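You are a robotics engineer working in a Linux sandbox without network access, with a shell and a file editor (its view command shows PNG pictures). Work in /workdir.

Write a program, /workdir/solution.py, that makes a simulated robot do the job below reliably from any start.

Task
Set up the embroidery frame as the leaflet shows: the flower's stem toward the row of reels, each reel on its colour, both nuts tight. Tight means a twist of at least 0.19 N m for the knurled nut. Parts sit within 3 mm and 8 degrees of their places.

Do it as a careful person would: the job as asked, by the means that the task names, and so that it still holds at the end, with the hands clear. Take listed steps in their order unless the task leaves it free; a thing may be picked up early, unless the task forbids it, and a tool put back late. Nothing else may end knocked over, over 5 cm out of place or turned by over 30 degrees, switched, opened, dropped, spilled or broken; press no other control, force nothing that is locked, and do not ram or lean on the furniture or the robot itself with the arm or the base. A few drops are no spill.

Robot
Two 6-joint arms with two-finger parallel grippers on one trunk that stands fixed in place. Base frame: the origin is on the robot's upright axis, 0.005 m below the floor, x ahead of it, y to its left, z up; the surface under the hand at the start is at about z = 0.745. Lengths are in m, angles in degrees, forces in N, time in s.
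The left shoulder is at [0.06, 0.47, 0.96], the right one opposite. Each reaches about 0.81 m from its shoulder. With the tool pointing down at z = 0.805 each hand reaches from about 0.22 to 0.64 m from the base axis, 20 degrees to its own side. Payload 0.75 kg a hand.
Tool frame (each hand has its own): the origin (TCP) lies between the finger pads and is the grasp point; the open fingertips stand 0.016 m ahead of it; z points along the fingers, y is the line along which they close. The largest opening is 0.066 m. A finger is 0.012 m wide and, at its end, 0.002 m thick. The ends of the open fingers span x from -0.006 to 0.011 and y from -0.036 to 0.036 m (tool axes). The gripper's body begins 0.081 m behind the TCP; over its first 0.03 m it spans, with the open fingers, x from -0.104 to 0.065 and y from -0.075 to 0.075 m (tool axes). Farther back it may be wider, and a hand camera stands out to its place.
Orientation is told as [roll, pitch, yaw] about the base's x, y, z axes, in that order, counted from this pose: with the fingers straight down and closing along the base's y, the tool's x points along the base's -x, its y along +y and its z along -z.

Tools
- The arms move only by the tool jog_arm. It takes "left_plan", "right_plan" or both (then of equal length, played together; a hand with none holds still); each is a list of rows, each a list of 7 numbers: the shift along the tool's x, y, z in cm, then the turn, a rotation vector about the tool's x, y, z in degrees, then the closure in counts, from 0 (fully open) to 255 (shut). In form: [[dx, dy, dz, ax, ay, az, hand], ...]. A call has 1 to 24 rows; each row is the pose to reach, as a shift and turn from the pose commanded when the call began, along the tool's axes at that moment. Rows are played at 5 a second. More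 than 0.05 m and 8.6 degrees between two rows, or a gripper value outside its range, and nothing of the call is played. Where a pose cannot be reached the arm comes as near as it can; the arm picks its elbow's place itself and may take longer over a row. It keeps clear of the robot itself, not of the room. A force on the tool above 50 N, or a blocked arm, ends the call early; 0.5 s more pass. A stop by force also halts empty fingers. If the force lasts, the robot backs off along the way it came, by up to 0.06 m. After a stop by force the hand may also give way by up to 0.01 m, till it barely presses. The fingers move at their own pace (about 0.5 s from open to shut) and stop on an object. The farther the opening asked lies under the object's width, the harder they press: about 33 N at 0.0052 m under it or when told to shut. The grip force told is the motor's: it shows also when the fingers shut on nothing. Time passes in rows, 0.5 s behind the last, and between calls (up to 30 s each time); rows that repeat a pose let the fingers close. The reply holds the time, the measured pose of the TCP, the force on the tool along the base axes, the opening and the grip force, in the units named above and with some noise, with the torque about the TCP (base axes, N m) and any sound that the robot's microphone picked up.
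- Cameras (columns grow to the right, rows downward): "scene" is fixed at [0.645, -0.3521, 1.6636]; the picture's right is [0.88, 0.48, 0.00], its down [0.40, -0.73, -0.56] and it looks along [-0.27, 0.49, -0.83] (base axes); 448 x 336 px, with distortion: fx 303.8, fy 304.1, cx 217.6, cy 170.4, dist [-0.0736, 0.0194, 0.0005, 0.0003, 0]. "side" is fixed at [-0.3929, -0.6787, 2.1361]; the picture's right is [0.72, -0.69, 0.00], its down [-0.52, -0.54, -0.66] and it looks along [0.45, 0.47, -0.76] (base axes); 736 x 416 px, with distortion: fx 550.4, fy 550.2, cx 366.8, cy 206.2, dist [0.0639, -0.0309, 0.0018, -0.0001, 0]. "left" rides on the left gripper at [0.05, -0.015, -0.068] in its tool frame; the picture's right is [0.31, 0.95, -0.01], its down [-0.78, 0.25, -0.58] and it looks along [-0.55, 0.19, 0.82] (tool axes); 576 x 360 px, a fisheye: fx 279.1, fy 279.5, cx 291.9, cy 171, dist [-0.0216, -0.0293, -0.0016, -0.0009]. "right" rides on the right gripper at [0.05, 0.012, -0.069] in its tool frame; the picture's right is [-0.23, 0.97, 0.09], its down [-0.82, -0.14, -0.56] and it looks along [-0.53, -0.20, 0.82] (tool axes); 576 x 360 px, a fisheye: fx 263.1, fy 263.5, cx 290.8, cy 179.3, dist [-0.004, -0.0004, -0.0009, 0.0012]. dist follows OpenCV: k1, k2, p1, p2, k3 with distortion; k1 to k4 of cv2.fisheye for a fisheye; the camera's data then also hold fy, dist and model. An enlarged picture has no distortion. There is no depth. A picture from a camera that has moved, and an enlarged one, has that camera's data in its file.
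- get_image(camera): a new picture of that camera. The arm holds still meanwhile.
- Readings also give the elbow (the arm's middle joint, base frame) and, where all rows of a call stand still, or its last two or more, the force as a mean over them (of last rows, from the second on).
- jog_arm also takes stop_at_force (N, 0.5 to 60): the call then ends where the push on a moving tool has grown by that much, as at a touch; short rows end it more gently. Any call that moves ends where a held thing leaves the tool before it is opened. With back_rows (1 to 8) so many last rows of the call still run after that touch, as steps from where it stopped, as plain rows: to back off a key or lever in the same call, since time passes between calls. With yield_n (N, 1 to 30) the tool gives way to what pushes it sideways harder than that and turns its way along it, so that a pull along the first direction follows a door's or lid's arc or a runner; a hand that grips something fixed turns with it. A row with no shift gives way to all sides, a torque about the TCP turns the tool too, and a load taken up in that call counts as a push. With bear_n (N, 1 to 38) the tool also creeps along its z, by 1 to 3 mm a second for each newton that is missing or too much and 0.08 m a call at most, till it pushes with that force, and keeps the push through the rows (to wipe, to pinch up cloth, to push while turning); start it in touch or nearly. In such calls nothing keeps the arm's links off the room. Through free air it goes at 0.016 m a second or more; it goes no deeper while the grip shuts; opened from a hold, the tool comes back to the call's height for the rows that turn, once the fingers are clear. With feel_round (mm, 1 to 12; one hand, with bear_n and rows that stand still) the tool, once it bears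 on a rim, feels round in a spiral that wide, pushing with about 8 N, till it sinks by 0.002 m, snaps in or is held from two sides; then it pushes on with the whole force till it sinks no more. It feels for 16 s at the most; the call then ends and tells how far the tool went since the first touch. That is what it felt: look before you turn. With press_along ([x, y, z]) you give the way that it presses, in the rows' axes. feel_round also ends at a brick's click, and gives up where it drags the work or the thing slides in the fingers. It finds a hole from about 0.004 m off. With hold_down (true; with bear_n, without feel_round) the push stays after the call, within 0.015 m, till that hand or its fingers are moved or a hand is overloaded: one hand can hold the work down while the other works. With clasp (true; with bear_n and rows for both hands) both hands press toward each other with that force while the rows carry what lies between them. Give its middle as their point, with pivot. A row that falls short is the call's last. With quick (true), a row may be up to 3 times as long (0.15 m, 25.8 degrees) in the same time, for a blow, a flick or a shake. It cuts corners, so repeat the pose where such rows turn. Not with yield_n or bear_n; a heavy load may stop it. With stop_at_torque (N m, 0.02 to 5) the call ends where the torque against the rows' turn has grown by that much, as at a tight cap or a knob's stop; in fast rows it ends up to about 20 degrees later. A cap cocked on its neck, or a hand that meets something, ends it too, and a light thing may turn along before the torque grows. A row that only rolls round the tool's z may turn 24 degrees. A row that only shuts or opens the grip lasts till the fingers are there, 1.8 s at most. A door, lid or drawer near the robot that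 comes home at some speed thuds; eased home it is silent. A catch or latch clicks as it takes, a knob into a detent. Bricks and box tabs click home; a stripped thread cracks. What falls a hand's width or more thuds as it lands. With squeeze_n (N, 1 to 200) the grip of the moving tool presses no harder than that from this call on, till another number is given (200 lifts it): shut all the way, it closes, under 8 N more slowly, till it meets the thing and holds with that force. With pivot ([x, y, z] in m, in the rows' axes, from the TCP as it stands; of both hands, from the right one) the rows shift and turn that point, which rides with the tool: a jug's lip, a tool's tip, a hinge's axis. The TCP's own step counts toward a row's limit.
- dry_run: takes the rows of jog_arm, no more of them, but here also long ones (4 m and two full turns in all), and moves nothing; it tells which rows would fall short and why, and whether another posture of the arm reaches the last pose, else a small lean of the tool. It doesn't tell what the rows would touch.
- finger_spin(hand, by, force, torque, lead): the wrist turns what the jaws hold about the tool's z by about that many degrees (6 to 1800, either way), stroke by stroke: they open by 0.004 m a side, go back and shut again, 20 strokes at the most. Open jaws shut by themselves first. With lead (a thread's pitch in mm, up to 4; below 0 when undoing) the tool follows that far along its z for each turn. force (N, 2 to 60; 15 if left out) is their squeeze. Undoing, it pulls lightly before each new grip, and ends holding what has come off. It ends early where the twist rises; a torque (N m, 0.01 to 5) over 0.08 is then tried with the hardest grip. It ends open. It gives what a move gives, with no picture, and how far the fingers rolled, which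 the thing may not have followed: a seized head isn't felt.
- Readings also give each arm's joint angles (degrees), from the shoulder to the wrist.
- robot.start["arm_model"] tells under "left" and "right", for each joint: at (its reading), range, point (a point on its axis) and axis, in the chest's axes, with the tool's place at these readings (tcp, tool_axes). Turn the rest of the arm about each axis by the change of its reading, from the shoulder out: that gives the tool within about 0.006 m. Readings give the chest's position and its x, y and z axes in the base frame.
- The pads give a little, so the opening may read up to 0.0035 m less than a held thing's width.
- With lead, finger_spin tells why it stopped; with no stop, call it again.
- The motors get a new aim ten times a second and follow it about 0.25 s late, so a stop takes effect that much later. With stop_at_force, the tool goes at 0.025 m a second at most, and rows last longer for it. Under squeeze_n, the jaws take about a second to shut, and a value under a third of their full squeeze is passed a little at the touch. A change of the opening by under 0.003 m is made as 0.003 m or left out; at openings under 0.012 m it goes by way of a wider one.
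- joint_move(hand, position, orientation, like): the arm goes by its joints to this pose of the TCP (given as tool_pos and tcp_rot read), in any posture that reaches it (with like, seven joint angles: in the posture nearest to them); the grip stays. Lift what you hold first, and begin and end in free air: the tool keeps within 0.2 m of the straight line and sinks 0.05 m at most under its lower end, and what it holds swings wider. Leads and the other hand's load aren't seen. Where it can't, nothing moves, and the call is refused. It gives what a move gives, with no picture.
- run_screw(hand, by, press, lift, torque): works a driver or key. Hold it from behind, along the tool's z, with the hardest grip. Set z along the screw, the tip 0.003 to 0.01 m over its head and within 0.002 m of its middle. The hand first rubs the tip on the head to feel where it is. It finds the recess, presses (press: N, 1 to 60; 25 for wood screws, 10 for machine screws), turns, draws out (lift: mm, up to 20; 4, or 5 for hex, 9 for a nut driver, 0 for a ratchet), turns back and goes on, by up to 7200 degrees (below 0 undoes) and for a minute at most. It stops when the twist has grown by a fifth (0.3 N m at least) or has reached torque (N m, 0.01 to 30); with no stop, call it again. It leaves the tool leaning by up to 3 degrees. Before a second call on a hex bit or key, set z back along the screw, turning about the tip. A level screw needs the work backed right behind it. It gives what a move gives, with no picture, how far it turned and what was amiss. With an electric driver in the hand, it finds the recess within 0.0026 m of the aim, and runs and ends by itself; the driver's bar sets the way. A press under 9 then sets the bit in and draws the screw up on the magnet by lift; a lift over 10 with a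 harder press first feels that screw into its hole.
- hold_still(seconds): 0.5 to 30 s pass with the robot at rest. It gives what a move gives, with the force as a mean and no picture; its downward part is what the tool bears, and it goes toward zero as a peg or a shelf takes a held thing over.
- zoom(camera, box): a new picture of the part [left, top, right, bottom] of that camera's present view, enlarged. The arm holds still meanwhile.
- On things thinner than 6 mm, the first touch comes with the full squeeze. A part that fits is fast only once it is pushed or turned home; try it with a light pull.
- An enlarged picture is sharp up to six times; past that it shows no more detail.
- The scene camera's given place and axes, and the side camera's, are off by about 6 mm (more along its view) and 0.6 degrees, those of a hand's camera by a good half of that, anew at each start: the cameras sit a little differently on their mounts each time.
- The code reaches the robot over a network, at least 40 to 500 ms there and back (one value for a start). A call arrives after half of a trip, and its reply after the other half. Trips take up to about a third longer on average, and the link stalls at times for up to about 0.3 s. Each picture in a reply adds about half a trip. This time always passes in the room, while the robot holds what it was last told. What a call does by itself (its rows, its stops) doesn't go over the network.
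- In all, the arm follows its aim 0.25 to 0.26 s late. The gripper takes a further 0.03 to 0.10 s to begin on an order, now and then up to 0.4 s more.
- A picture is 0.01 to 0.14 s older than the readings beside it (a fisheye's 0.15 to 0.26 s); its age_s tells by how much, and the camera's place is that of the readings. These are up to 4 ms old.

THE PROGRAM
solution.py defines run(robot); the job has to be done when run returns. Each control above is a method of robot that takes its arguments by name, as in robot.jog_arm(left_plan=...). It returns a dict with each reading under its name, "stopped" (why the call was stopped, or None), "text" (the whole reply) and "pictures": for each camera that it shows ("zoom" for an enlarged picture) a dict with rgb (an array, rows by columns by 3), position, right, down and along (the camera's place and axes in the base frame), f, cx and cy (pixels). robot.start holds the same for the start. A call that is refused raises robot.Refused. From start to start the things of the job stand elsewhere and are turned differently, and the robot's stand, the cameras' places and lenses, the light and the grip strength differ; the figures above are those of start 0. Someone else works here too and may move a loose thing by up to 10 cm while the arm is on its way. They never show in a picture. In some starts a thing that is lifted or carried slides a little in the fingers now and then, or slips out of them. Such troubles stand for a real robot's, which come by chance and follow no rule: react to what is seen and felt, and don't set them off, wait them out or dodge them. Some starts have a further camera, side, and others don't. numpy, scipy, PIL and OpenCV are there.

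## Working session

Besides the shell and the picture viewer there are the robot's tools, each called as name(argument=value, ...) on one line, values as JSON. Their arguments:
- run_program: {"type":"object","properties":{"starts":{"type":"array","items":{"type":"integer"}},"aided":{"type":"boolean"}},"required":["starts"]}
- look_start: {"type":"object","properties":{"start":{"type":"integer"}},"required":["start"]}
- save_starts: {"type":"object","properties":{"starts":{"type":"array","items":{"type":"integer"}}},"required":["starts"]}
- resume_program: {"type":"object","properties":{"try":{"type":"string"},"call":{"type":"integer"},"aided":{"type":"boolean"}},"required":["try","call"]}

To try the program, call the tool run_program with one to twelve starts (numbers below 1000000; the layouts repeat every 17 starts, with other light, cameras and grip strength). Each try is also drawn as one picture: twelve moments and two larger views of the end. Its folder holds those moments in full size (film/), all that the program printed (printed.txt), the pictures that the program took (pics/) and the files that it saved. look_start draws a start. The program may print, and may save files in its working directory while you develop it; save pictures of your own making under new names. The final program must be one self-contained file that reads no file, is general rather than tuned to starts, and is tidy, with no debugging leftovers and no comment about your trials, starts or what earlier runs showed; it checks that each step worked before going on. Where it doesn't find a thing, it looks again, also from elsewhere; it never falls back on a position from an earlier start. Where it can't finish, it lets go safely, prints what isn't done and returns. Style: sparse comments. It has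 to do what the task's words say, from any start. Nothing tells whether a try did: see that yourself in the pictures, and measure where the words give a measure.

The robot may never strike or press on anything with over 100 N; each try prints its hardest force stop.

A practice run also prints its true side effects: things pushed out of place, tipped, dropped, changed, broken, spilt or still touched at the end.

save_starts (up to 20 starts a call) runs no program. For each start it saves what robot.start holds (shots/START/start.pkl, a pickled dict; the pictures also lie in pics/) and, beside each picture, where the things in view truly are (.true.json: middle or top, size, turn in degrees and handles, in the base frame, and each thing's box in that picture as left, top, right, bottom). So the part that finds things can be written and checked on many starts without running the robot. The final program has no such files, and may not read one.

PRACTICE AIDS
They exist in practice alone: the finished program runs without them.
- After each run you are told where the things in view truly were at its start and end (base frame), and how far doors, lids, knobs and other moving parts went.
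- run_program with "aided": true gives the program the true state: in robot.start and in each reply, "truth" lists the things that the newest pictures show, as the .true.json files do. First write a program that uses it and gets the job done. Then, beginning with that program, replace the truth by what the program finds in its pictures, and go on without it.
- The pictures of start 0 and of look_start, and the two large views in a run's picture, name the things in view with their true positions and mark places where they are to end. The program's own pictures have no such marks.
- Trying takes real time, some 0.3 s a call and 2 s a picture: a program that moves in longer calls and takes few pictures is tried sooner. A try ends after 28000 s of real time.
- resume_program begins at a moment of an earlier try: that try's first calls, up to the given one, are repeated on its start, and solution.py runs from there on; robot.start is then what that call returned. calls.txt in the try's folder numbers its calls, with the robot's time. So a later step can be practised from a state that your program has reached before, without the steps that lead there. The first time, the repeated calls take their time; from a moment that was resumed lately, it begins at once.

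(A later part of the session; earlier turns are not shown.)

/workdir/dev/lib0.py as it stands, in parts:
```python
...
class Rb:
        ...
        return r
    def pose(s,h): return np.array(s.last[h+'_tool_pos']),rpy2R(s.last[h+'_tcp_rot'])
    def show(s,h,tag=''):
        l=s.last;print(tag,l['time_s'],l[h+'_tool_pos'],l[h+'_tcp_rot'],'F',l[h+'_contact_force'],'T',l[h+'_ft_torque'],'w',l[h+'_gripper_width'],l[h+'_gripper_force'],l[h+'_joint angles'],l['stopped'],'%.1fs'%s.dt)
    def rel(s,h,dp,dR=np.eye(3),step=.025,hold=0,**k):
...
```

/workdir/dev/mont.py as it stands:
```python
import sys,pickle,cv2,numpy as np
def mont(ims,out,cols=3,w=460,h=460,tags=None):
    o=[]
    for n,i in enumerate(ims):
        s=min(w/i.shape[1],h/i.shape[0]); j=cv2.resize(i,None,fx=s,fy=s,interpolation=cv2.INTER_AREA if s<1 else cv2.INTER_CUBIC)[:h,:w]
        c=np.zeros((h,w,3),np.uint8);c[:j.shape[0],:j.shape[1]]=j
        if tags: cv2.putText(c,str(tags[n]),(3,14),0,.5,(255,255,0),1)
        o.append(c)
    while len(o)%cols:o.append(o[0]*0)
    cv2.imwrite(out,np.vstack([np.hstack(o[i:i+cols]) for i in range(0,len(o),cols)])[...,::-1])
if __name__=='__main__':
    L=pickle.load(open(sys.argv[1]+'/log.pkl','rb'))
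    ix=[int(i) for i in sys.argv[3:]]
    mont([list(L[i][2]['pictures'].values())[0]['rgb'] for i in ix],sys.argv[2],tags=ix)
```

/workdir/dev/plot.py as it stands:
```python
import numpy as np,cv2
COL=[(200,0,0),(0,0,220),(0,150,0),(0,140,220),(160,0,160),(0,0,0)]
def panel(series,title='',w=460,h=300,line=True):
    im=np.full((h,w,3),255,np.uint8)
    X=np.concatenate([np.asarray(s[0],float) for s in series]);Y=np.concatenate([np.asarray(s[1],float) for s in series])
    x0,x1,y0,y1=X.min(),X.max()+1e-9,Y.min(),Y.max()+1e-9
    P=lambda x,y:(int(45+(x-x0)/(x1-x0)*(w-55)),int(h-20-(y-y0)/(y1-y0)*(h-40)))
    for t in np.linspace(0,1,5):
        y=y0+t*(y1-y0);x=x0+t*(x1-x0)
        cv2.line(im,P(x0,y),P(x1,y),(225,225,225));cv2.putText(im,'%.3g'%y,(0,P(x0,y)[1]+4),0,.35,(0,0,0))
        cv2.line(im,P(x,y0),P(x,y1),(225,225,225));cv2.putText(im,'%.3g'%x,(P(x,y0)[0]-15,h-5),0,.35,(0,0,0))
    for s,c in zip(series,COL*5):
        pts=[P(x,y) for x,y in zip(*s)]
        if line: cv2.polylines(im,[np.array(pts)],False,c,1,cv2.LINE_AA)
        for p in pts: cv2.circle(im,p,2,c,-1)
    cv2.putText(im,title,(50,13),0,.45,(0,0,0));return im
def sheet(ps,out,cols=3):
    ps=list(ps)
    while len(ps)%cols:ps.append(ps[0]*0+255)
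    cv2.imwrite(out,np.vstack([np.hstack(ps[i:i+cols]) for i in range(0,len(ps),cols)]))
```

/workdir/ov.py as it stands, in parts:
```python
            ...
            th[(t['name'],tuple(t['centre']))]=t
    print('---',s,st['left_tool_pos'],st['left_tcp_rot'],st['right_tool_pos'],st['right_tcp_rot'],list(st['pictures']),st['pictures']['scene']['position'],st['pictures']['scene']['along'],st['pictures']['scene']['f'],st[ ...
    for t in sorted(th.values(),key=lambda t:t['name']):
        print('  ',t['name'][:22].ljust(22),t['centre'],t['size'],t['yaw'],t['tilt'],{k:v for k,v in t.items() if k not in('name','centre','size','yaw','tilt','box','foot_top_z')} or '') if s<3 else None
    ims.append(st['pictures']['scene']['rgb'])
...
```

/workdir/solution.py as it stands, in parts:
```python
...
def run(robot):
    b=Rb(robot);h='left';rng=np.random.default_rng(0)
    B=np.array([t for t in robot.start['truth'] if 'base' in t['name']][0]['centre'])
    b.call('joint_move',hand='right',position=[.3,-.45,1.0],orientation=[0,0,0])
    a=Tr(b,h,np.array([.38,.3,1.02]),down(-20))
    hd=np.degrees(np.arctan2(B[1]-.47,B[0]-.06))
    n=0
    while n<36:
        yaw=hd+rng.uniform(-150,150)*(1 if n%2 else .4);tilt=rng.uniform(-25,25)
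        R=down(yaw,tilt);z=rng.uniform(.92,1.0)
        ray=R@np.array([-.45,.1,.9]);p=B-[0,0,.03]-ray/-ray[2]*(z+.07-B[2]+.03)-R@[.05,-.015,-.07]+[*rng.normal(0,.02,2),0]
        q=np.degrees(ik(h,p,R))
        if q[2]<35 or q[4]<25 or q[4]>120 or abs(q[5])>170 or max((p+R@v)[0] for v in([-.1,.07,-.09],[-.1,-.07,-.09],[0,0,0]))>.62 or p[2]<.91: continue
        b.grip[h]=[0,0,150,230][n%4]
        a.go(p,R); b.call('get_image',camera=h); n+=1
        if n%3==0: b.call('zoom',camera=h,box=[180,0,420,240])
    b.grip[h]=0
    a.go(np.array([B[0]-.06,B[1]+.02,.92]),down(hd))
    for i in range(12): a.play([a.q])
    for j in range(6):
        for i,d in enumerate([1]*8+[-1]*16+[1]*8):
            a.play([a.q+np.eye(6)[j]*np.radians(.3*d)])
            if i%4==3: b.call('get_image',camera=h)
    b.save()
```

View /workdir/pics/m1.png

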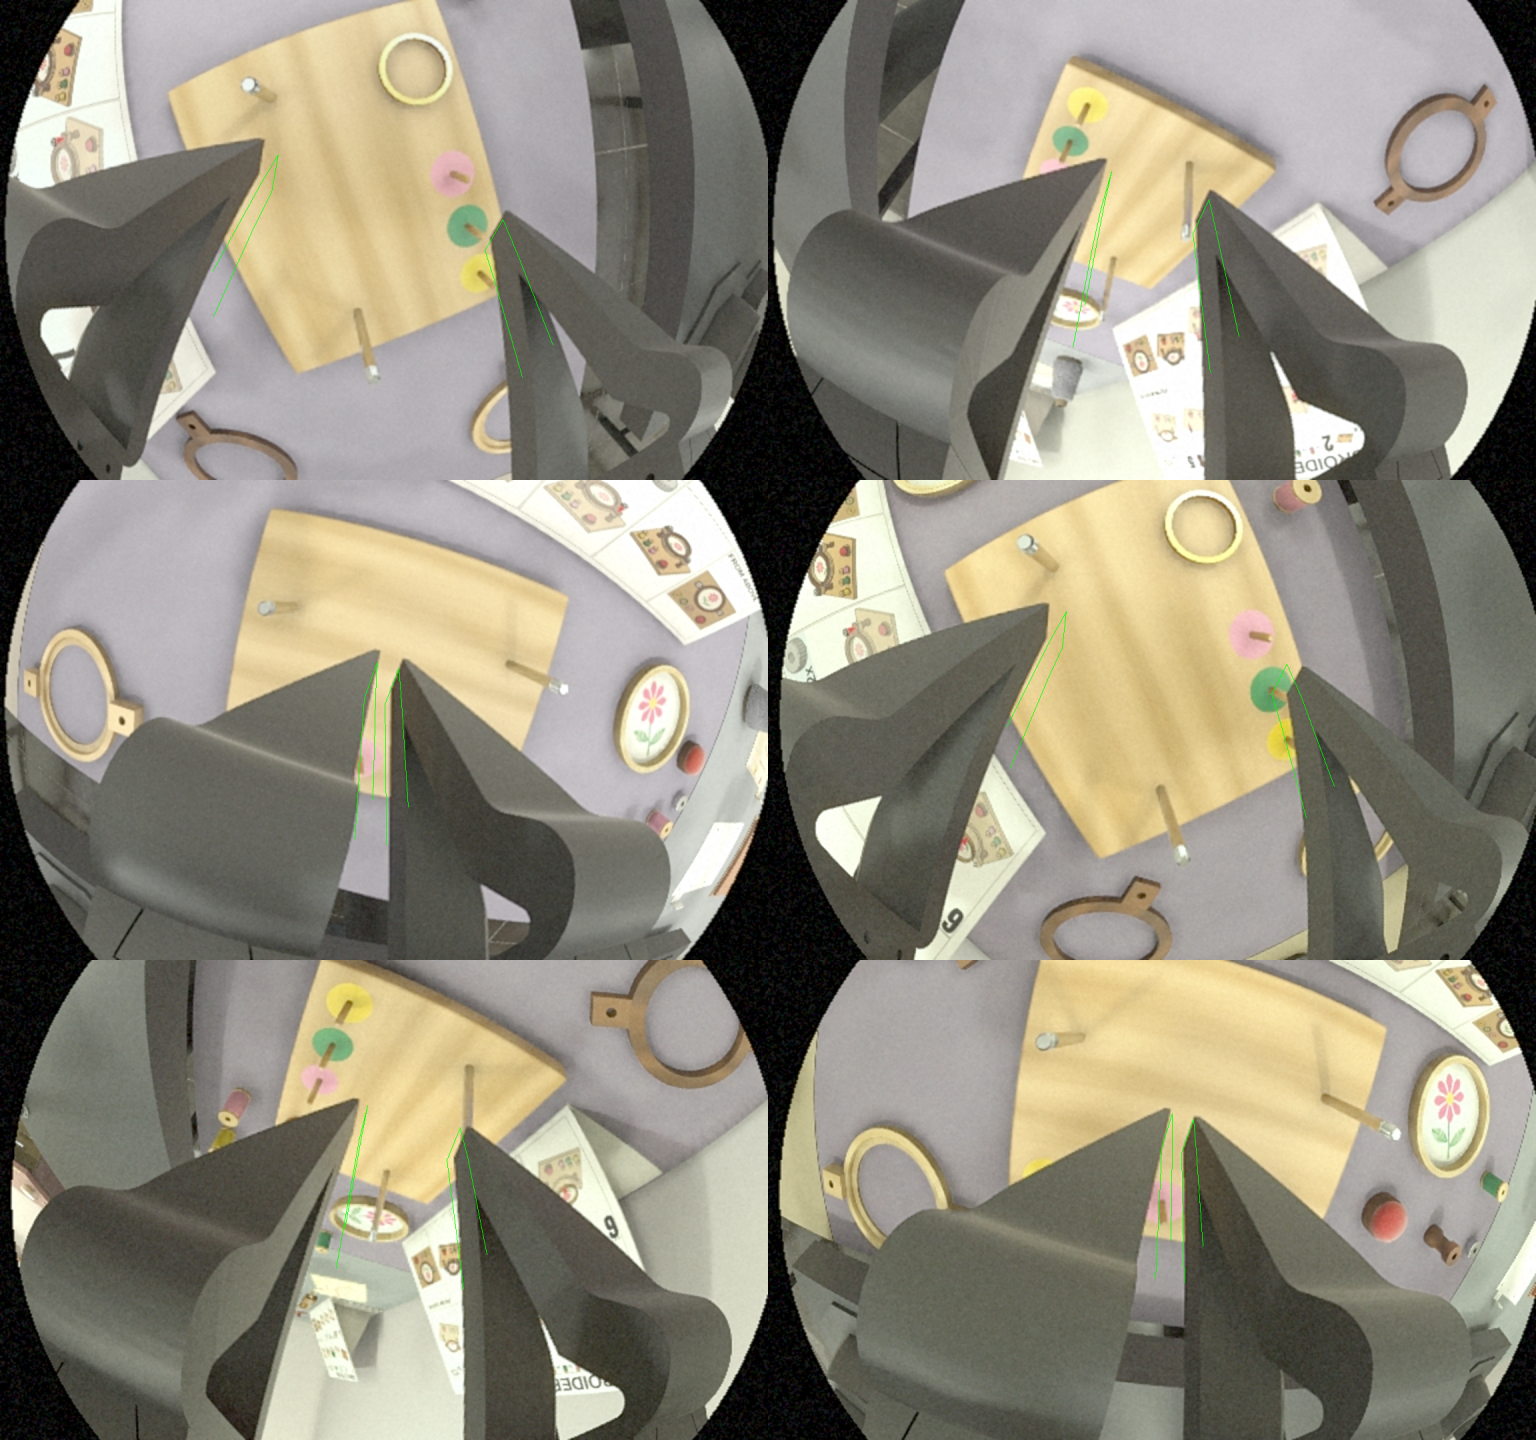

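```bash
cd /workdir; mkdir -p src; cat > src/a_geom.py <<'E'
"""Assembles the embroidery frame: reels, pincushion, posts, cradle, hoop, clamp ring, nuts.

Solid models of the parts and fingers are fitted to the edges in every picture. One Kalman
filter holds the parts' poses together with the errors of the arms and cameras.
"""
import itertools

import cv2
import numpy as np
from scipy.spatial.transform import Rotation

DEG = np.pi / 180
MM = 1e-3
HANDS = ('left', 'right')
UP = np.array([0., 0., 1.])
DOWN = np.diag([-1., 1., -1.])


# ---------------------------------------------------------------- geometry

def rot_z(a):
    c, s = np.cos(a), np.sin(a)
    return np.array([[c, -s, 0], [s, c, 0], [0, 0, 1.]])


def rot_y(a):
    c, s = np.cos(a), np.sin(a)
    return np.array([[c, 0, s], [0, 1., 0], [-s, 0, c]])


def rot(vector):
    return cv2.Rodrigues(np.array(vector, float))[0]


def rotvec(R):
    return Rotation.from_matrix(R).as_rotvec()


def pose(p=(0, 0, 0), R=None):
    T = np.eye(4)
    T[:3, 3] = p
    if R is not None:
        T[:3, :3] = R
    return T


def twist(v):
    return pose(v[:3], rot(v[3:]))


def inverse(T):
    return pose(-T[:3, :3].T @ T[:3, 3], T[:3, :3].T)


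def apply(T, points):
    return np.asarray(points, float) @ T[:3, :3].T + T[:3, 3]


def raised(T, height):
    return pose(UP * height) @ T


def heading(T):
    return np.arctan2(T[1, 0], T[0, 0])


def wrap(a, period=2 * np.pi):
    return (a + period / 2) % period - period / 2


def norm(v):
    return np.linalg.norm(v, axis=-1)


def unit(v):
    return v / (norm(v)[..., None] + 1e-12)


# ---------------------------------------------------------------- kinematics

SHOULDER = {'left': np.array([.06, .47, .96]), 'right': np.array([.06, -.47, .96])}
UPPER_ARM = np.array([.06, 0, .3])
FOREARM, HAND_LENGTH = .2997, .1998


def chain(hand, q):
    """Points on the six joint axes, the axes, and the tool's pose."""
    R0 = rot_z(q[0])
    R2 = R0 @ rot_y(q[1] + q[2])
    R3 = R2 @ rot_z(q[3])
    R5 = R3 @ rot_y(q[4]) @ rot_z(q[5])
    shoulder = SHOULDER[hand]
    elbow = shoulder + R0 @ rot_y(q[1]) @ UPPER_ARM
    wrist = elbow + R2[:, 2] * FOREARM
    return ((shoulder, shoulder, elbow, wrist, wrist, wrist),
            (UP, R0[:, 1], R0[:, 1], R2[:, 2], R3[:, 1], R5[:, 2]),
            pose(wrist + R5[:, 2] * HAND_LENGTH, R5))


def forward(hand, q):
    return chain(hand, q)[2]


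def joints_for(hand, T):
    """Elbow-up joint angles; a pose out of reach gives the stretched arm."""
    w = T[:3, 3] - T[:3, 2] * HAND_LENGTH - SHOULDER[hand]
    a, b, kink = np.hypot(*UPPER_ARM[::2]), FOREARM, np.arctan2(*UPPER_ARM[::2])
    bend = np.arccos(np.clip((w @ w - a * a - b * b) / (2 * a * b), -1, 1))
    q0 = np.arctan2(w[1], w[0])
    q1 = np.arctan2(np.hypot(w[0], w[1]), w[2]) - np.arctan2(b * np.sin(bend), a + b * np.cos(bend)) - kink
    q2 = bend + kink
    M = (rot_z(q0) @ rot_y(q1 + q2)).T @ T[:3, :3]
    return np.array([q0, q1, q2, np.arctan2(M[1, 2], M[0, 2]), np.arccos(np.clip(M[2, 2], -1, 1)),
                     np.arctan2(M[2, 1], -M[2, 0])])


# ---------------------------------------------------------------- pictures

class Shot:
    def __init__(self, camera, data):
        self.camera = camera
        self.rgb = np.ascontiguousarray(data['rgb'])
        self.soft = cv2.GaussianBlur(self.rgb.astype(np.float32), (0, 0), .7)
        self.size = np.array(self.rgb.shape[1::-1])
        self.focal = np.array([data['f'], data.get('fy', data['f'])], float)
        self.centre = np.array([data['cx'], data['cy']], float)
        self.model, self.dist = data.get('model'), data.get('dist')
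        u, _, vt = np.linalg.svd(np.array([data['right'], data['down'], data['along']], float).T)
        self.told = pose(data['position'], u @ vt)

    def project(self, P):
        k = self.dist
        if self.model == 'fisheye':
            r = np.hypot(P[..., 0], P[..., 1]) + 1e-12
            t = np.arctan2(r, P[..., 2])
            t2 = np.minimum(t, 1.15) ** 2
            u = P[..., :2] * (t * (1 + t2 * (k[0] + t2 * (k[1] + t2 * (k[2] + t2 * k[3])))) / r)[..., None]
        else:
            u = P[..., :2] / np.maximum(P[..., 2:], 1e-3)
            if self.model:
                r2 = np.minimum((u * u).sum(-1, keepdims=True), 1.3)
                u = u * (1 + r2 * (k[0] + r2 * k[1]))
        return u * self.focal + self.centre

    def rays(self, pixels):
        u = (np.asarray(pixels, float) - self.centre) / self.focal
        seen = norm(u)[..., None] + 1e-12
        r, k = seen, self.dist
        if self.model:
            for _ in range(8):
                r2 = np.minimum(r * r, 1.3)
                high = r2 * (k[2] + r2 * k[3]) if self.model == 'fisheye' else 0
                r = seen / (1 + r2 * (k[0] + r2 * (k[1] + high)))
        t = r if self.model == 'fisheye' else np.arctan(r)
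        return np.concatenate([u / seen * np.sin(t), np.cos(t)], -1)

    def shows(self, P, margin=3):
        u = self.project(P)
        inside = (u > margin).all(-1) & (u < self.size - 1 - margin).all(-1) & (P[..., 2] > 0)
        if self.model == 'fisheye':
            inside &= norm(u - self.size / 2) < self.size[0] / 2 - 12 - margin
        return inside

    def sample(self, pixels):
        return cv2.remap(self.soft, np.clip(pixels, -9, 3000).astype(np.float32), None, cv2.INTER_LINEAR,
                         borderMode=cv2.BORDER_REPLICATE)


E
cat > src/b_solids.py <<'E'
# ---------------------------------------------------------------- solids

class Tube:
    """An upright cylinder, hollow if it has a bore. Sizes are given in mm."""

    def __init__(self, radius, z0, z1, top, side=None, bore=0, at=(0, 0), edges='tsb'):
        self.radius, self.bore, self.z0, self.z1 = radius * MM, bore * MM, z0 * MM, z1 * MM
        self.at, self.kinds = np.array(at) * MM, edges
        self.colours = np.array([np.multiply(top, .58) if side is None else side, top], float)
        self.middle = np.append(self.at, (self.z0 + self.z1) / 2)
        self.reach = np.hypot(self.radius, (self.z1 - self.z0) / 2)

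    def _crossings(self, eye, d, radius):
        o = eye[:2] - self.at
        a, b = (d[:, :2] ** 2).sum(1) + 1e-12, d[:, :2] @ o
        square = b * b - a * (o @ o - radius * radius)
        root = np.sqrt(np.abs(square)) * np.sign(square)
        return (-b - root) / a, (-b + root) / a

    def hit(self, eye, d):
        dz = np.where(np.abs(d[:, 2]) < 1e-9, 1e-9, d[:, 2])
        ta, tb = (self.z1 - eye[2]) / dz, (self.z0 - eye[2]) / dz
        lid = np.minimum(ta, tb)
        enter, leave = self._crossings(eye, d, self.radius)
        enter, leave = np.maximum(enter, lid), np.minimum(leave, np.maximum(ta, tb))
        if self.bore:
            near, far = self._crossings(eye, d, self.bore)
            enter = np.where((near < enter) & (enter < far), far, enter)
        return np.where((enter < leave) & (enter > 0), enter, np.inf), enter == lid

    def edges(self, eye, spacing):
        for radius in filter(None, (self.radius, self.bore)):
            for kind, z in (('t', self.z1), ('b', self.z0)):
                if kind in self.kinds:
                    a = np.linspace(0, 2 * np.pi, int(np.clip(2 * np.pi * radius / spacing, 10, 110)), endpoint=False)
                    c, s = np.cos(a), np.sin(a)
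                    yield np.c_[self.at + radius * np.c_[c, s], z + 0 * a], np.c_[-s, c, 0 * a]
        o = eye[:2] - self.at
        if 's' in self.kinds and norm(o) > 1.3 * self.radius:
            n = int(np.clip((self.z1 - self.z0) * norm(o) / norm(eye - self.middle) / spacing, 1, 30))
            z = self.z0 + (np.arange(n) + .5) / n * (self.z1 - self.z0)
            for sign in (-1, 1):
                a = np.arctan2(o[1], o[0]) + sign * np.arccos(self.radius / norm(o))
                rim = self.at + self.radius * np.array([np.cos(a), np.sin(a)])
                yield np.c_[np.tile(rim, (n, 1)), z], np.tile(UP, (n, 1))

    def distance(self, P):
        r = norm(P[..., :2] - self.at)
        aside = np.maximum(r - self.radius, self.bore - r) if self.bore else r - self.radius
        return np.maximum(aside, np.maximum(P[..., 2] - self.z1, self.z0 - P[..., 2]))


class Block:
    """The solid between two rectangles (x0, x1, y0, y1, z), in mm."""
    FACES = ((4, 5, 6), (0, 1, 2), (0, 1, 5), (1, 2, 6), (2, 3, 7), (3, 0, 4))
    EDGES = {'t': ((4, 5), (5, 6), (6, 7), (7, 4)), 'b': ((0, 1), (1, 2), (2, 3), (3, 0)),
             's': ((0, 4), (1, 5), (2, 6), (3, 7))}

    def __init__(self, low, high, top, side=None, edges='tsb'):
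        self.corners = np.array([(r[i], r[j], r[4]) for r in (low, high)
                                 for i, j in ((0, 2), (1, 2), (1, 3), (0, 3))]) * MM
        self.kinds = edges
        self.colours = np.array([np.multiply(top, .58) if side is None else side, top], float)
        self.middle = self.corners.mean(0)
        self.reach = norm(self.corners - self.middle).max()
        a, b, c = self.corners[np.transpose(self.FACES)]
        normals = unit(np.cross(b - a, c - a) * 1e6)
        self.normals = normals * np.sign(((a - self.middle) * normals).sum(1))[:, None]
        self.offsets = (self.normals * a).sum(1)

    def hit(self, eye, d):
        slope = d @ self.normals.T + 1e-12
        t = (self.offsets - self.normals @ eye) / slope
        entries = np.where(slope < 0, t, -np.inf)
        enter, leave = entries.max(1), np.where(slope > 0, t, np.inf).min(1)
        return np.where((enter < leave) & (enter > 0), enter, np.inf), entries.argmax(1) == 0

    def edges(self, eye, spacing):
        for kind in self.kinds:
            for i, j in self.EDGES[kind]:
                a, b = self.corners[i], self.corners[j]
                n = int(np.clip(norm(b - a) / spacing, 1, 70))
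                yield a + np.outer((np.arange(n) + .5) / n, b - a), np.tile(unit(b - a), (n, 1))

    def distance(self, P):
        return (P @ self.normals.T - self.offsets).max(-1)


def box(x0, x1, y0, y1, z0, z1, colour, **more):
    return Block((x0, x1, y0, y1, z0), (x0, x1, y0, y1, z1), colour, **more)


E
cat > dev/shapes_dev.py <<'E'
MAT, WOOD, PALE, DARK = (140, 125, 160), (220, 170, 100), (235, 190, 130), (125, 75, 50)
BRASS, STEEL, RED, CLOTH = (235, 200, 70), (205, 205, 205), (205, 45, 45), (245, 240, 235)
HOLE, BLACK = (45, 30, 22), (35, 35, 35)
FLOSS = {'pink': (245, 145, 185), 'green': (55, 150, 100), 'yellow': (245, 210, 35)}
D=dict(th=18,rx=91.5,ry=34.5,rr=3.9,rthread=100,rtop=113.5,px=-101.5,pd=45.7,py=-76,dr=18,pr=2.8,ph=31,bx=76,by=-73,bo=27.5,bi=23,bh=6,by2=107.5,
 c_in=54,c_rec=65,c_ledge=4,c_rim=10,c_ear0=72,c_earw=17,c_hole=4.5,r_in=58,r_earw=15,r_hole=4.5,hx=91.5,h_in=54,h_cloth=2,
 p_hole=4.5,p_low=14,p_up=40,p_r=13,p_w=9.5,e_r=11.8,e_f=3,e_t=11.2,e_hole=3.4,n_top=11.7,n_r=12.8,n_hole=4.2,k_h=19,
 f_x0=-5.5,f_x1=6,f_y0=0,f_y1=2,f_z=16,g_x0=-10,g_x1=18,g_y0=1,g_y1=18,gain=1.08)
def shapes(d):
    d=type('d',(),d);S={}
    b=[box(-130,130,-d.by2,d.by2,0,d.th,WOOD),Tube(d.bo,d.th,d.th+d.bh,BRASS,side=(130,85,20),bore=d.bi,at=(d.bx,d.by))]
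    for g in(-1,1):
        b+=[Tube(d.rr,d.th,d.rthread,STEEL,side=(155,115,70),at=(g*d.rx,d.ry),edges='s'),Tube(d.rr,d.rthread,d.rtop,STEEL,side=STEEL,at=(g*d.rx,d.ry),edges='ts')]
    for i,c in enumerate(d.order):
        at=(d.px+i*d.pd,d.py)
        b+=[Tube(d.dr,d.th,d.th+.1,FLOSS[c],at=at,edges='t'),Tube(d.pr,d.th,d.th+d.ph,PALE,side=(160,110,55),at=at,edges='s')]
    S['base']=b
    S['cradle']=[Tube(74,0,d.c_rim,PALE,bore=d.c_rec),Tube(d.c_rec+1,0,d.c_ledge,PALE,bore=d.c_in)]
    S['ring']=[Tube(74,0,10,DARK,bore=d.r_in)]
    for g in(-1,1):
        S['cradle']+=[box(g*d.c_ear0,g*106,-d.c_earw,d.c_earw,0,20.35,PALE),Tube(d.c_hole,20.3,20.4,HOLE,at=(g*d.hx,0),edges='t')]
        S['ring']+=[box(g*68,g*106,-d.r_earw,d.r_earw,0,10,DARK),Tube(d.r_hole,9.9,10.05,HOLE,at=(g*d.hx,0),edges='t')]
    S['hoop']=[Tube(64,0,16,PALE,bore=d.h_in),Tube(d.h_in+1,0,d.h_cloth,CLOTH,edges='')]
    S['post']=[Tube(d.p_r,d.p_up,50,DARK,edges='ts'),Tube(d.p_w,20,35,DARK,edges=''),Tube(d.p_r,0,d.p_low,np.multiply(DARK,.58),side=np.multiply(DARK,.58),edges='sb'),Tube(d.p_hole,49.9,50.05,HOLE,edges='t')]
    for c in FLOSS:
        S[c]=[Tube(d.e_r,38-d.e_f,38,PALE,edges='t'),Tube(d.e_t,d.e_f,38-d.e_f,FLOSS[c],edges='s'),Tube(d.e_r,0,d.e_f,PALE,edges='b'),Tube(d.e_hole,37.9,38.05,HOLE,edges='t')]
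    S['nut']=[Tube(d.n_top,14,15,STEEL,side=(90,80,90),edges='t'),Tube(d.n_r,0,14,(100,90,105),side=(100,90,105),edges=''),Tube(d.n_hole,14.9,15.05,BLACK,edges='t')]
    S['cushion']=[Tube(22,0,d.k_h,RED,side=np.multiply(DARK,.58)),Tube(19,d.k_h,29,RED,side=RED,edges=''),Tube(13,29,35,RED,side=RED,edges='')]
    for g in(-1,1):
        S['finger%d'%g]=[Block((d.g_x0,d.g_x1,g*d.g_y0,g*d.g_y1,-20),(d.f_x0,d.f_x1,g*d.f_y0,g*d.f_y1,d.f_z),BLACK,side=BLACK,edges='ts'),
            Block((-16,26,g*1,g*36,-66),(d.g_x0-1,d.g_x1+7,0,g*(d.g_y1+7),-20),BLACK,side=BLACK,edges='')]
    return S
E
cat > src/d_track.py <<'E'
# ---------------------------------------------------------------- edges

OPPONENT = np.array([[.45, .45, .45], [1., -1., 0], [.55, .55, -1.1]], np.float32)


def cast(placed, rays):
    """Depth, colour and index of the body that each camera ray meets first."""
    depth = np.full(len(rays), np.inf)
    colour = np.tile(np.array(MAT, float), (len(rays), 1))
    owner = np.full(len(rays), -1)
    for i, (solids, T, scale) in enumerate(placed):
        eye, d = inverse(T)[:3, 3] / scale, rays @ T[:3, :3]
        for solid in solids:
            to = solid.middle - eye
            near = np.flatnonzero(to @ to - (d @ to) ** 2 < solid.reach ** 2)
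            if len(near):
                t, on_top = solid.hit(eye, d[near])
                first = t * scale < depth[near]
                k = near[first]
                depth[k], colour[k], owner[k] = t[first] * scale, solid.colours[on_top[first].astype(int)], i
    return depth, colour, owner


def outline(shot, solids, T, scale):
    eye = inverse(T)[:3, 3] / scale
    pieces = [piece for s in solids for piece in s.edges(eye, 5 * norm(s.middle - eye) / shot.focal[0])]
    return np.vstack([p for p, _ in pieces]), np.vstack([t for _, t in pieces])


class Edges:
    """The points of the models' edges that a picture should show, with the step of colour at each."""

    def __init__(self, shot, placed, wanted):
        columns = []
        for i in wanted:
            solids, T, scale = placed[i]
            points, tangents = outline(shot, *placed[i])
            P = apply(T, points * scale)
            k = np.flatnonzero(shot.shows(P))
            columns.append((np.full(len(k), i), k, points[k], P[k], tangents[k] @ T[:3, :3].T))
        owner, index, points, P, tangents = (np.concatenate(c) for c in zip(*columns))
        pixels = shot.project(P)
        normals = unit(shot.project(P + tangents * 1e-4) - pixels) @ np.array([[0, 1.], [-1., 0]])
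        steps = np.array([-.6, .6, -1.8, 1.8])[:, None, None]
        depth, colour, _ = cast(placed, shot.rays((pixels + steps * normals).reshape(-1, 2)))
        depth, colour = depth.reshape(4, -1), colour.reshape(4, -1, 3) @ OPPONENT.T
        step, wide_step = colour[1] - colour[0], colour[3] - colour[2]
        in_front = depth[:2].min(0) > norm(P) * (1 - 3 / shot.focal[0]) - .006
        keep = in_front & (norm(step) > 18) & ((step * wide_step).sum(1) > 0)
        self.owner, self.index, self.points = owner[keep], index[keep], points[keep]
        self.pixels, self.normals, self.range = pixels[keep], normals[keep], norm(P)[keep]
        self.step = ((step + wide_step) / 2)[keep]

    def search(self, shot, reach):
        """Offsets along the normals of the three best matching edges within reach, and their strengths."""
        width = int(np.max(reach)) + 2
        offsets = np.arange(-width, width + 1.)
        line = self.pixels[:, None] + offsets[:, None] * self.normals[:, None]
        along = self.normals[:, None, ::-1] * [1.5, -1.5]
        profile = sum(shot.sample(line + k * along) for k in (-1, 0, 1)) / 3 @ OPPONENT.T
        slope = (profile[:, 2:] - profile[:, :-2]) / 2
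        score = np.einsum('nkc,nc->nk', slope, unit(self.step))
        left, mid, right = score[:, :-2], score[:, 1:-1], score[:, 2:]
        contrast = norm(self.step)[:, None]
        peak = (mid > left) & (mid >= right) & (mid > 1.2 + .02 * contrast) & (mid > .5 * norm(slope[:, 1:-1]))
        peak &= np.abs(offsets[2:-2]) <= np.reshape(reach, (-1, 1))
        strength = np.where(peak, mid / (.16 * contrast), 0)
        place = offsets[2:-2] + .5 * (left - right) / np.minimum(left - 2 * mid + right, -1e-6)
        best = np.argsort(-strength, 1)[:, :3]
        strength = np.minimum(np.take_along_axis(strength, best, 1), 1)
        return np.where(strength > 0, np.take_along_axis(place, best, 1), 1e3), strength


E
cat > dev/ident.py <<'E'
import sys,pickle,time;sys.path.insert(0,'dev')
for f in('src/a_geom.py','src/b_solids.py','dev/shapes_dev.py','src/d_track.py'): exec(open(f).read())
from mont import mont
from plot import *
np.set_printoptions(precision=2,suppress=True,linewidth=200)
NAMES={'hoop frame base':'base','frame post':'post','hoop cradle':'cradle','hooped flower embroidery':'hoop','clamp ring':'ring','yellow floss reel':'yellow','green floss reel':'green','pink floss reel':'pink','pincushion':'cushion','knurled nut':'nut'}
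def tool(h,r): return pose(r[h+'_tool_pos'],Rotation.from_euler('xyz',r[h+'_tcp_rot'],degrees=True).as_matrix()@DOWN)
def views(run,order):
    L=pickle.load(open(f'runs/{run}/log.pkl','rb'));out=[]
    tr=[t for t in L[0][2]['truth'] if t['name'] in NAMES];s=[t for t in tr if 'base' in t['name']][0]['size'][0]/.26
    objs=[(NAMES[t['name']],pose([*t['centre'][:2],t['foot_top_z'][0]],rot_z(t['yaw']*DEG))) for t in tr]
    for i,(n,k,r) in enumerate(L):
        if 'left_tool_pos' in r:last=r
        if n in('zoom','get_image') and k['camera'] in HANDS:
            h=k['camera'];sh=Shot(h,list(r['pictures'].values())[0])
            out.append(dict(run=run,i=i,h=h,shot=sh,r=last,s=s,objs=objs,order=order,cam=sh.told.copy(),mount=inverse(tool(h,last))@sh.told))
    return out
def placed(v,S,d=D):
    C=inverse(v['cam']);w=v['r'][v['h']+'_gripper_width']/2*d['gain']
    return [(S[n],C@T,v['s']) for n,T in v['objs']]+[(S['finger%d'%g],inverse(v['mount'])@pose([0,g*w,0]),1.) for g in(-1,1)]
def jac(shot,P,n):
    g=np.stack([((shot.project(P+e*1e-5)-shot.project(P))*n).sum(1)/1e-5 for e in np.eye(3)],1)
    return np.c_[g,np.cross(P,g)]
def campts(pl,E):
    P=np.zeros((len(E.owner),3))
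    for i in set(E.owner): P[E.owner==i]=apply(pl[i][1],E.points[E.owner==i]*pl[i][2])
    return P
def fit(v,S,key,wanted,reaches,prior):
    sh=v['shot']
    for reach in reaches:
        pl=placed(v,S);E=Edges(sh,pl,wanted)
        if len(E.owner)<8: return None
        off,st=E.search(sh,reach);J=jac(sh,campts(pl,E),E.normals);x=np.zeros(6)
        for sg in np.geomspace(reach*.6,max(.7,reach*.15),6):
            e=off-(J@x)[:,None];w=st/(1+(e/sg)**2)**2;k=w.argmax(1);a=np.arange(len(k));w=w[a,k];o=off[a,k]
            H=J.T@(J*w[:,None]);x=np.linalg.solve(H/sg**2/10+np.diag(1/np.repeat(prior,3)**2),J.T@(w*o)/sg**2/10)
        v[key]=v[key]@inverse(twist(x))
    return E,o,w,J,H
def draw(v,S,z=2):
    sh=v['shot'];pl=placed(v,S);E=Edges(sh,pl,range(len(pl)));off,st=E.search(sh,4)
    im=cv2.resize(sh.rgb,None,fx=z,fy=z,interpolation=cv2.INTER_CUBIC)
    for p,o in zip(E.pixels,np.abs(off).min(1)):
        cv2.circle(im,tuple(np.round((p+.5)*z-.5).astype(int)),2,(0,255,0) if o<1 else (0,0,255) if o<5 else (255,0,0),-1)
    return im
E
cat > t.py <<'E'
exec(open('dev/ident.py').read())
V=views('007_start0',['yellow','green','pink'])[:48]+views('004_start0',['yellow','green','pink'])
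S=shapes(dict(D,order=V[0]['order']));ims=[]
for v in V[1:5]+V[-3:-1]:
    t=time.time();n=len(v['objs'])
    fit(v,S,'mount',[n,n+1],[20,8,3],[.004,.001])
    r=fit(v,S,'cam',range(n),[40,25,15,8,4,3],[.01,.05]);print(time.time()-t,len(r[2]),r[2].mean())
    ims.append(draw(v,S))
mont(ims,'pics/m1.png',2,768,480)
E
python3 t.py
```

```text
0.07793116569519043 509 0.4336115248244553
0.0860753059387207 412 0.5203340823738297
0.08127164840698242 428 0.23515716781407464
0.09204363822937012 434 0.45042196269496265
0.0836191177368164 728 0.26925270085045977
0.056653738021850586 326 0.4127081526106834
```

View /workdir/pics/m1.png

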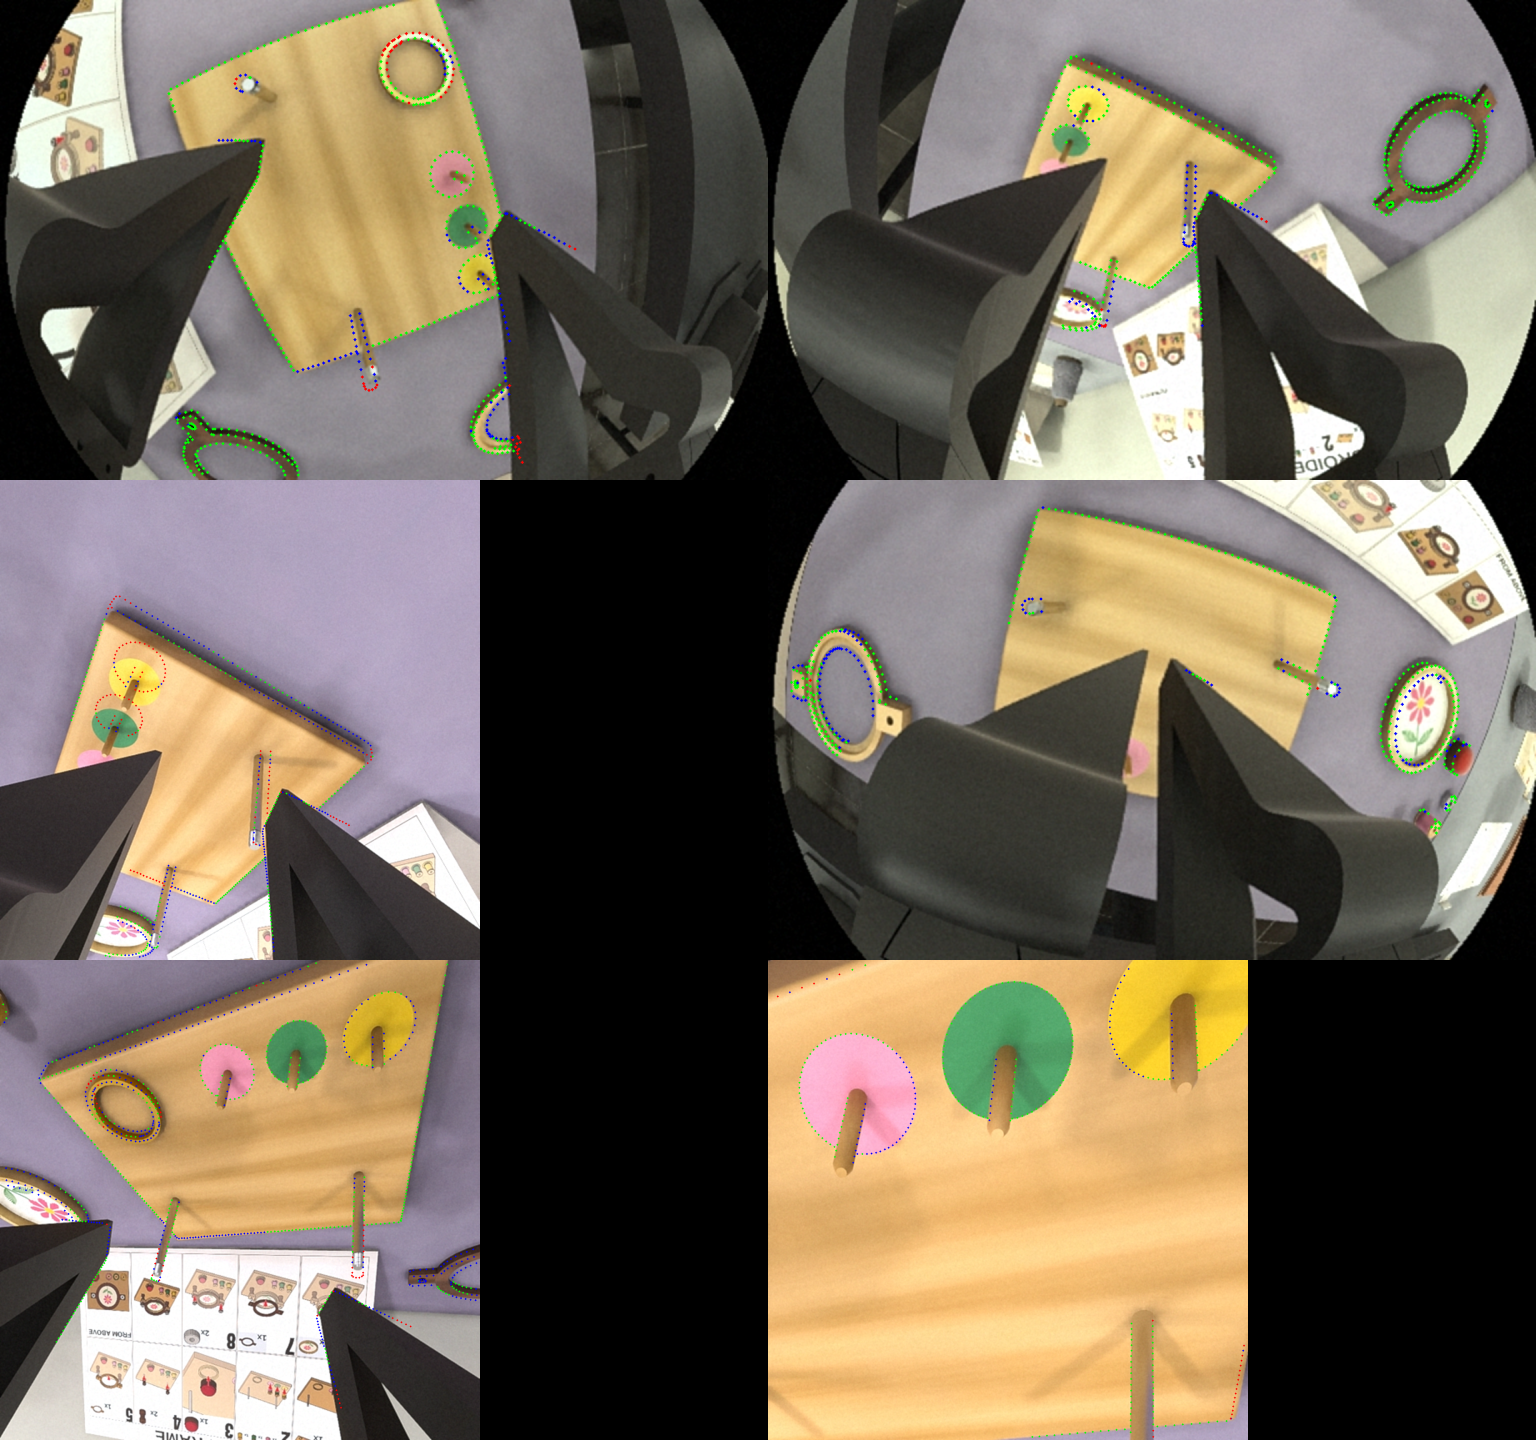

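```bash
cd /workdir; sed -i "s/Block((-16,26,g\*1,g\*36,-66),(d.g_x0-1,d.g_x1+7,0,g\*(d.g_y1+7),-20)/Block((-12,30,g*4,g*36,-66),(-8,23,g*2,g*21,-24)/" dev/shapes_dev.py
cat >> dev/ident.py <<'E'
def locate(V,d):
    prev=None
    for v in V:
        S=shapes(dict(d,order=v['order']));n=len(v['objs'])
        if v['shot'].model is None and prev is not None:
            v['cam']=prev['cam'].copy();v['mount']=prev['mount'].copy();v['res']=fit(v,S,'cam',range(n),[12,6,4],[.002,.005])
        else:
            fit(v,S,'mount',[n,n+1],[20,8,3],[.004,.001])
            v['res']=fit(v,S,'cam',range(n),[40,25,15,8,4,3],[.01,.05]);prev=v
def refine(V,d,keys,body,reach,prior=(.003,.02)):
    d=dict(d);A=np.eye(len(keys))*.3;B=np.zeros(len(keys));ws=[]
    Sd=[shapes(dict(d,**{k:d[k]+1e-4},order=V[0]['order'])) for k in keys];SS={}
    for v in V:
        S=SS.setdefault(tuple(v['order']),None) or shapes(dict(d,order=v['order']));SS[tuple(v['order'])]=S
        names=[n for n,_ in v['objs']]+['finger-1','finger1'];sh=v['shot']
        groups=[[len(names)-2,len(names)-1]] if body=='finger' else [[i] for i,n in enumerate(names) if n in body.split()]
        for g in groups:
            u=dict(v);key='mount' if body=='finger' else 'cam'
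            D['gain']=d['gain']
            r=fit(u,S,key,g,[reach*2,reach,reach],prior)
            if r is None or r[2].mean()<.15 or len(r[2])<30: continue
            pl=placed(u,S,d);E=Edges(sh,pl,g);off,st=E.search(sh,reach);sg=max(.7,reach/4)
            w=st/(1+(off/sg)**2)**2;k=w.argmax(1);a=np.arange(len(k));w=w[a,k];o=off[a,k];ws.append(w.mean())
            J=jac(sh,campts(pl,E),E.normals);K=np.zeros((len(o),len(keys)))
            for j,S2 in enumerate(Sd):
                pl2=placed(u,S2,dict(d,**{keys[j]:d[keys[j]]+1e-4}))
                for i in g:
                    m=E.owner==i;p=outline(sh,*pl2[i])[0]
                    if len(p)!=len(outline(sh,*pl[i])[0]): continue
                    K[m,j]=((sh.project(apply(pl2[i][1],p[E.index[m]]*pl2[i][2]))-E.pixels[m])*E.normals[m]).sum(1)/1e-4
            Pi=np.diag(1/np.repeat(prior,3)**2)*(3 if body=='finger' else 1)
            T=inverse(v[key])@u[key];x0=np.r_[T[:3,3],rotvec(T[:3,:3])]
            Hi=np.linalg.inv(J.T@(J*w[:,None])+Pi);M=K.T@(J*w[:,None])
            A+=K.T@(K*w[:,None])-M@Hi@M.T;B+=K.T@(w*o)-M@Hi@(J.T@(w*o)+Pi@x0)
    x=np.linalg.solve(A,B);sd=np.sqrt(np.diag(np.linalg.inv(A)))
    for k,a in zip(keys,x): d[k]+=a
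    return d,f'{body} n={len(ws)} w={np.mean(ws):.2f} '+' '.join(f'{k}={d[k]:.2f}({s:.2f})' for k,s in zip(keys,sd))
E
cat > t.py <<'E'
exec(open('dev/ident.py').read())
V=views('007_start0',['yellow','green','pink'])[:48]+views('004_start0',['yellow','green','pink'])+views('007_start14',['yellow','green','pink'])[:48]
d=dict(D)
for reach in (8,5,3):
    locate(V,d)
    for body,keys in (('base','th rx ry rr rtop px pd py dr pr bx by bo bi bh by2'),('cradle','c_in c_rec c_ledge c_rim c_ear0 c_earw c_hole hx'),('ring','r_in r_earw r_hole hx'),('hoop','h_in'),('post','p_hole'),('pink green yellow','e_r e_t e_hole'),('nut','n_hole n_top'),('cushion','k_h')):
        for it in range(2): d,txt=refine(V,d,keys.split(),body,reach)
        if reach<8:print(txt)
pickle.dump(d,open('dev/dims.pkl','wb'))
E
time python3 t.py
```

```text
base n=109 w=0.80 th=19.86(0.10) rx=90.42(0.03) ry=32.85(0.04) rr=3.87(0.01) rtop=114.86(0.25) px=-100.73(0.03) pd=45.31(0.02) py=-75.70(0.02) dr=18.04(0.01) pr=2.98(0.02) bx=75.39(0.03) by=-71.55(0.03) bo=27.05(0.01) bi=23.05(0.01) bh=7.69(0.05) by2=107.44(0.02)
cradle n=58 w=0.79 c_in=56.91(0.03) c_rec=65.95(0.04) c_ledge=3.70(0.06) c_rim=11.05(0.05) c_ear0=70.49(0.05) c_earw=13.99(0.02) c_hole=4.39(0.05) hx=90.15(0.07)
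ring n=65 w=0.87 r_in=58.99(0.04) r_earw=13.86(0.03) r_hole=4.46(0.05) hx=90.24(0.08)
hoop n=60 w=0.81 h_in=56.73(0.04)
post n=21 w=0.84 p_hole=4.50(0.02)
pink green yellow n=43 w=0.84 e_r=12.37(0.04) e_t=11.88(0.03) e_hole=3.52(0.02)
nut n=5 w=0.73 n_hole=4.37(0.04) n_top=12.04(0.09)
cushion n=9 w=0.50 k_h=20.40(0.12)
base n=109 w=0.73 th=20.01(0.12) rx=90.45(0.03) ry=32.87(0.04) rr=3.90(0.01) rtop=114.88(0.30) px=-100.76(0.03) pd=45.33(0.02) py=-75.73(0.03) dr=18.05(0.01) pr=2.98(0.02) bx=75.43(0.03) by=-71.58(0.03) bo=27.07(0.02) bi=23.07(0.02) bh=7.57(0.05) by2=107.44(0.02)
cradle n=58 w=0.71 c_in=56.88(0.03) c_rec=65.95(0.05) c_ledge=3.83(0.06) c_rim=11.06(0.05) c_ear0=70.50(0.05) c_earw=13.99(0.02) c_hole=4.34(0.05) hx=90.23(0.08)
ring n=65 w=0.81 r_in=59.02(0.04) r_earw=13.85(0.04) r_hole=4.37(0.06) hx=90.31(0.09)
hoop n=60 w=0.74 h_in=56.77(0.03)
post n=21 w=0.75 p_hole=4.51(0.02)
pink green yellow n=43 w=0.76 e_r=12.39(0.04) e_t=11.89(0.03) e_hole=3.53(0.03)
nut n=5 w=0.61 n_hole=4.37(0.04) n_top=12.05(0.09)
cushion n=9 w=0.43 k_h=20.51(0.15)
real	1m25.939s
user	1m25.473s
sys	0m0.624s
```

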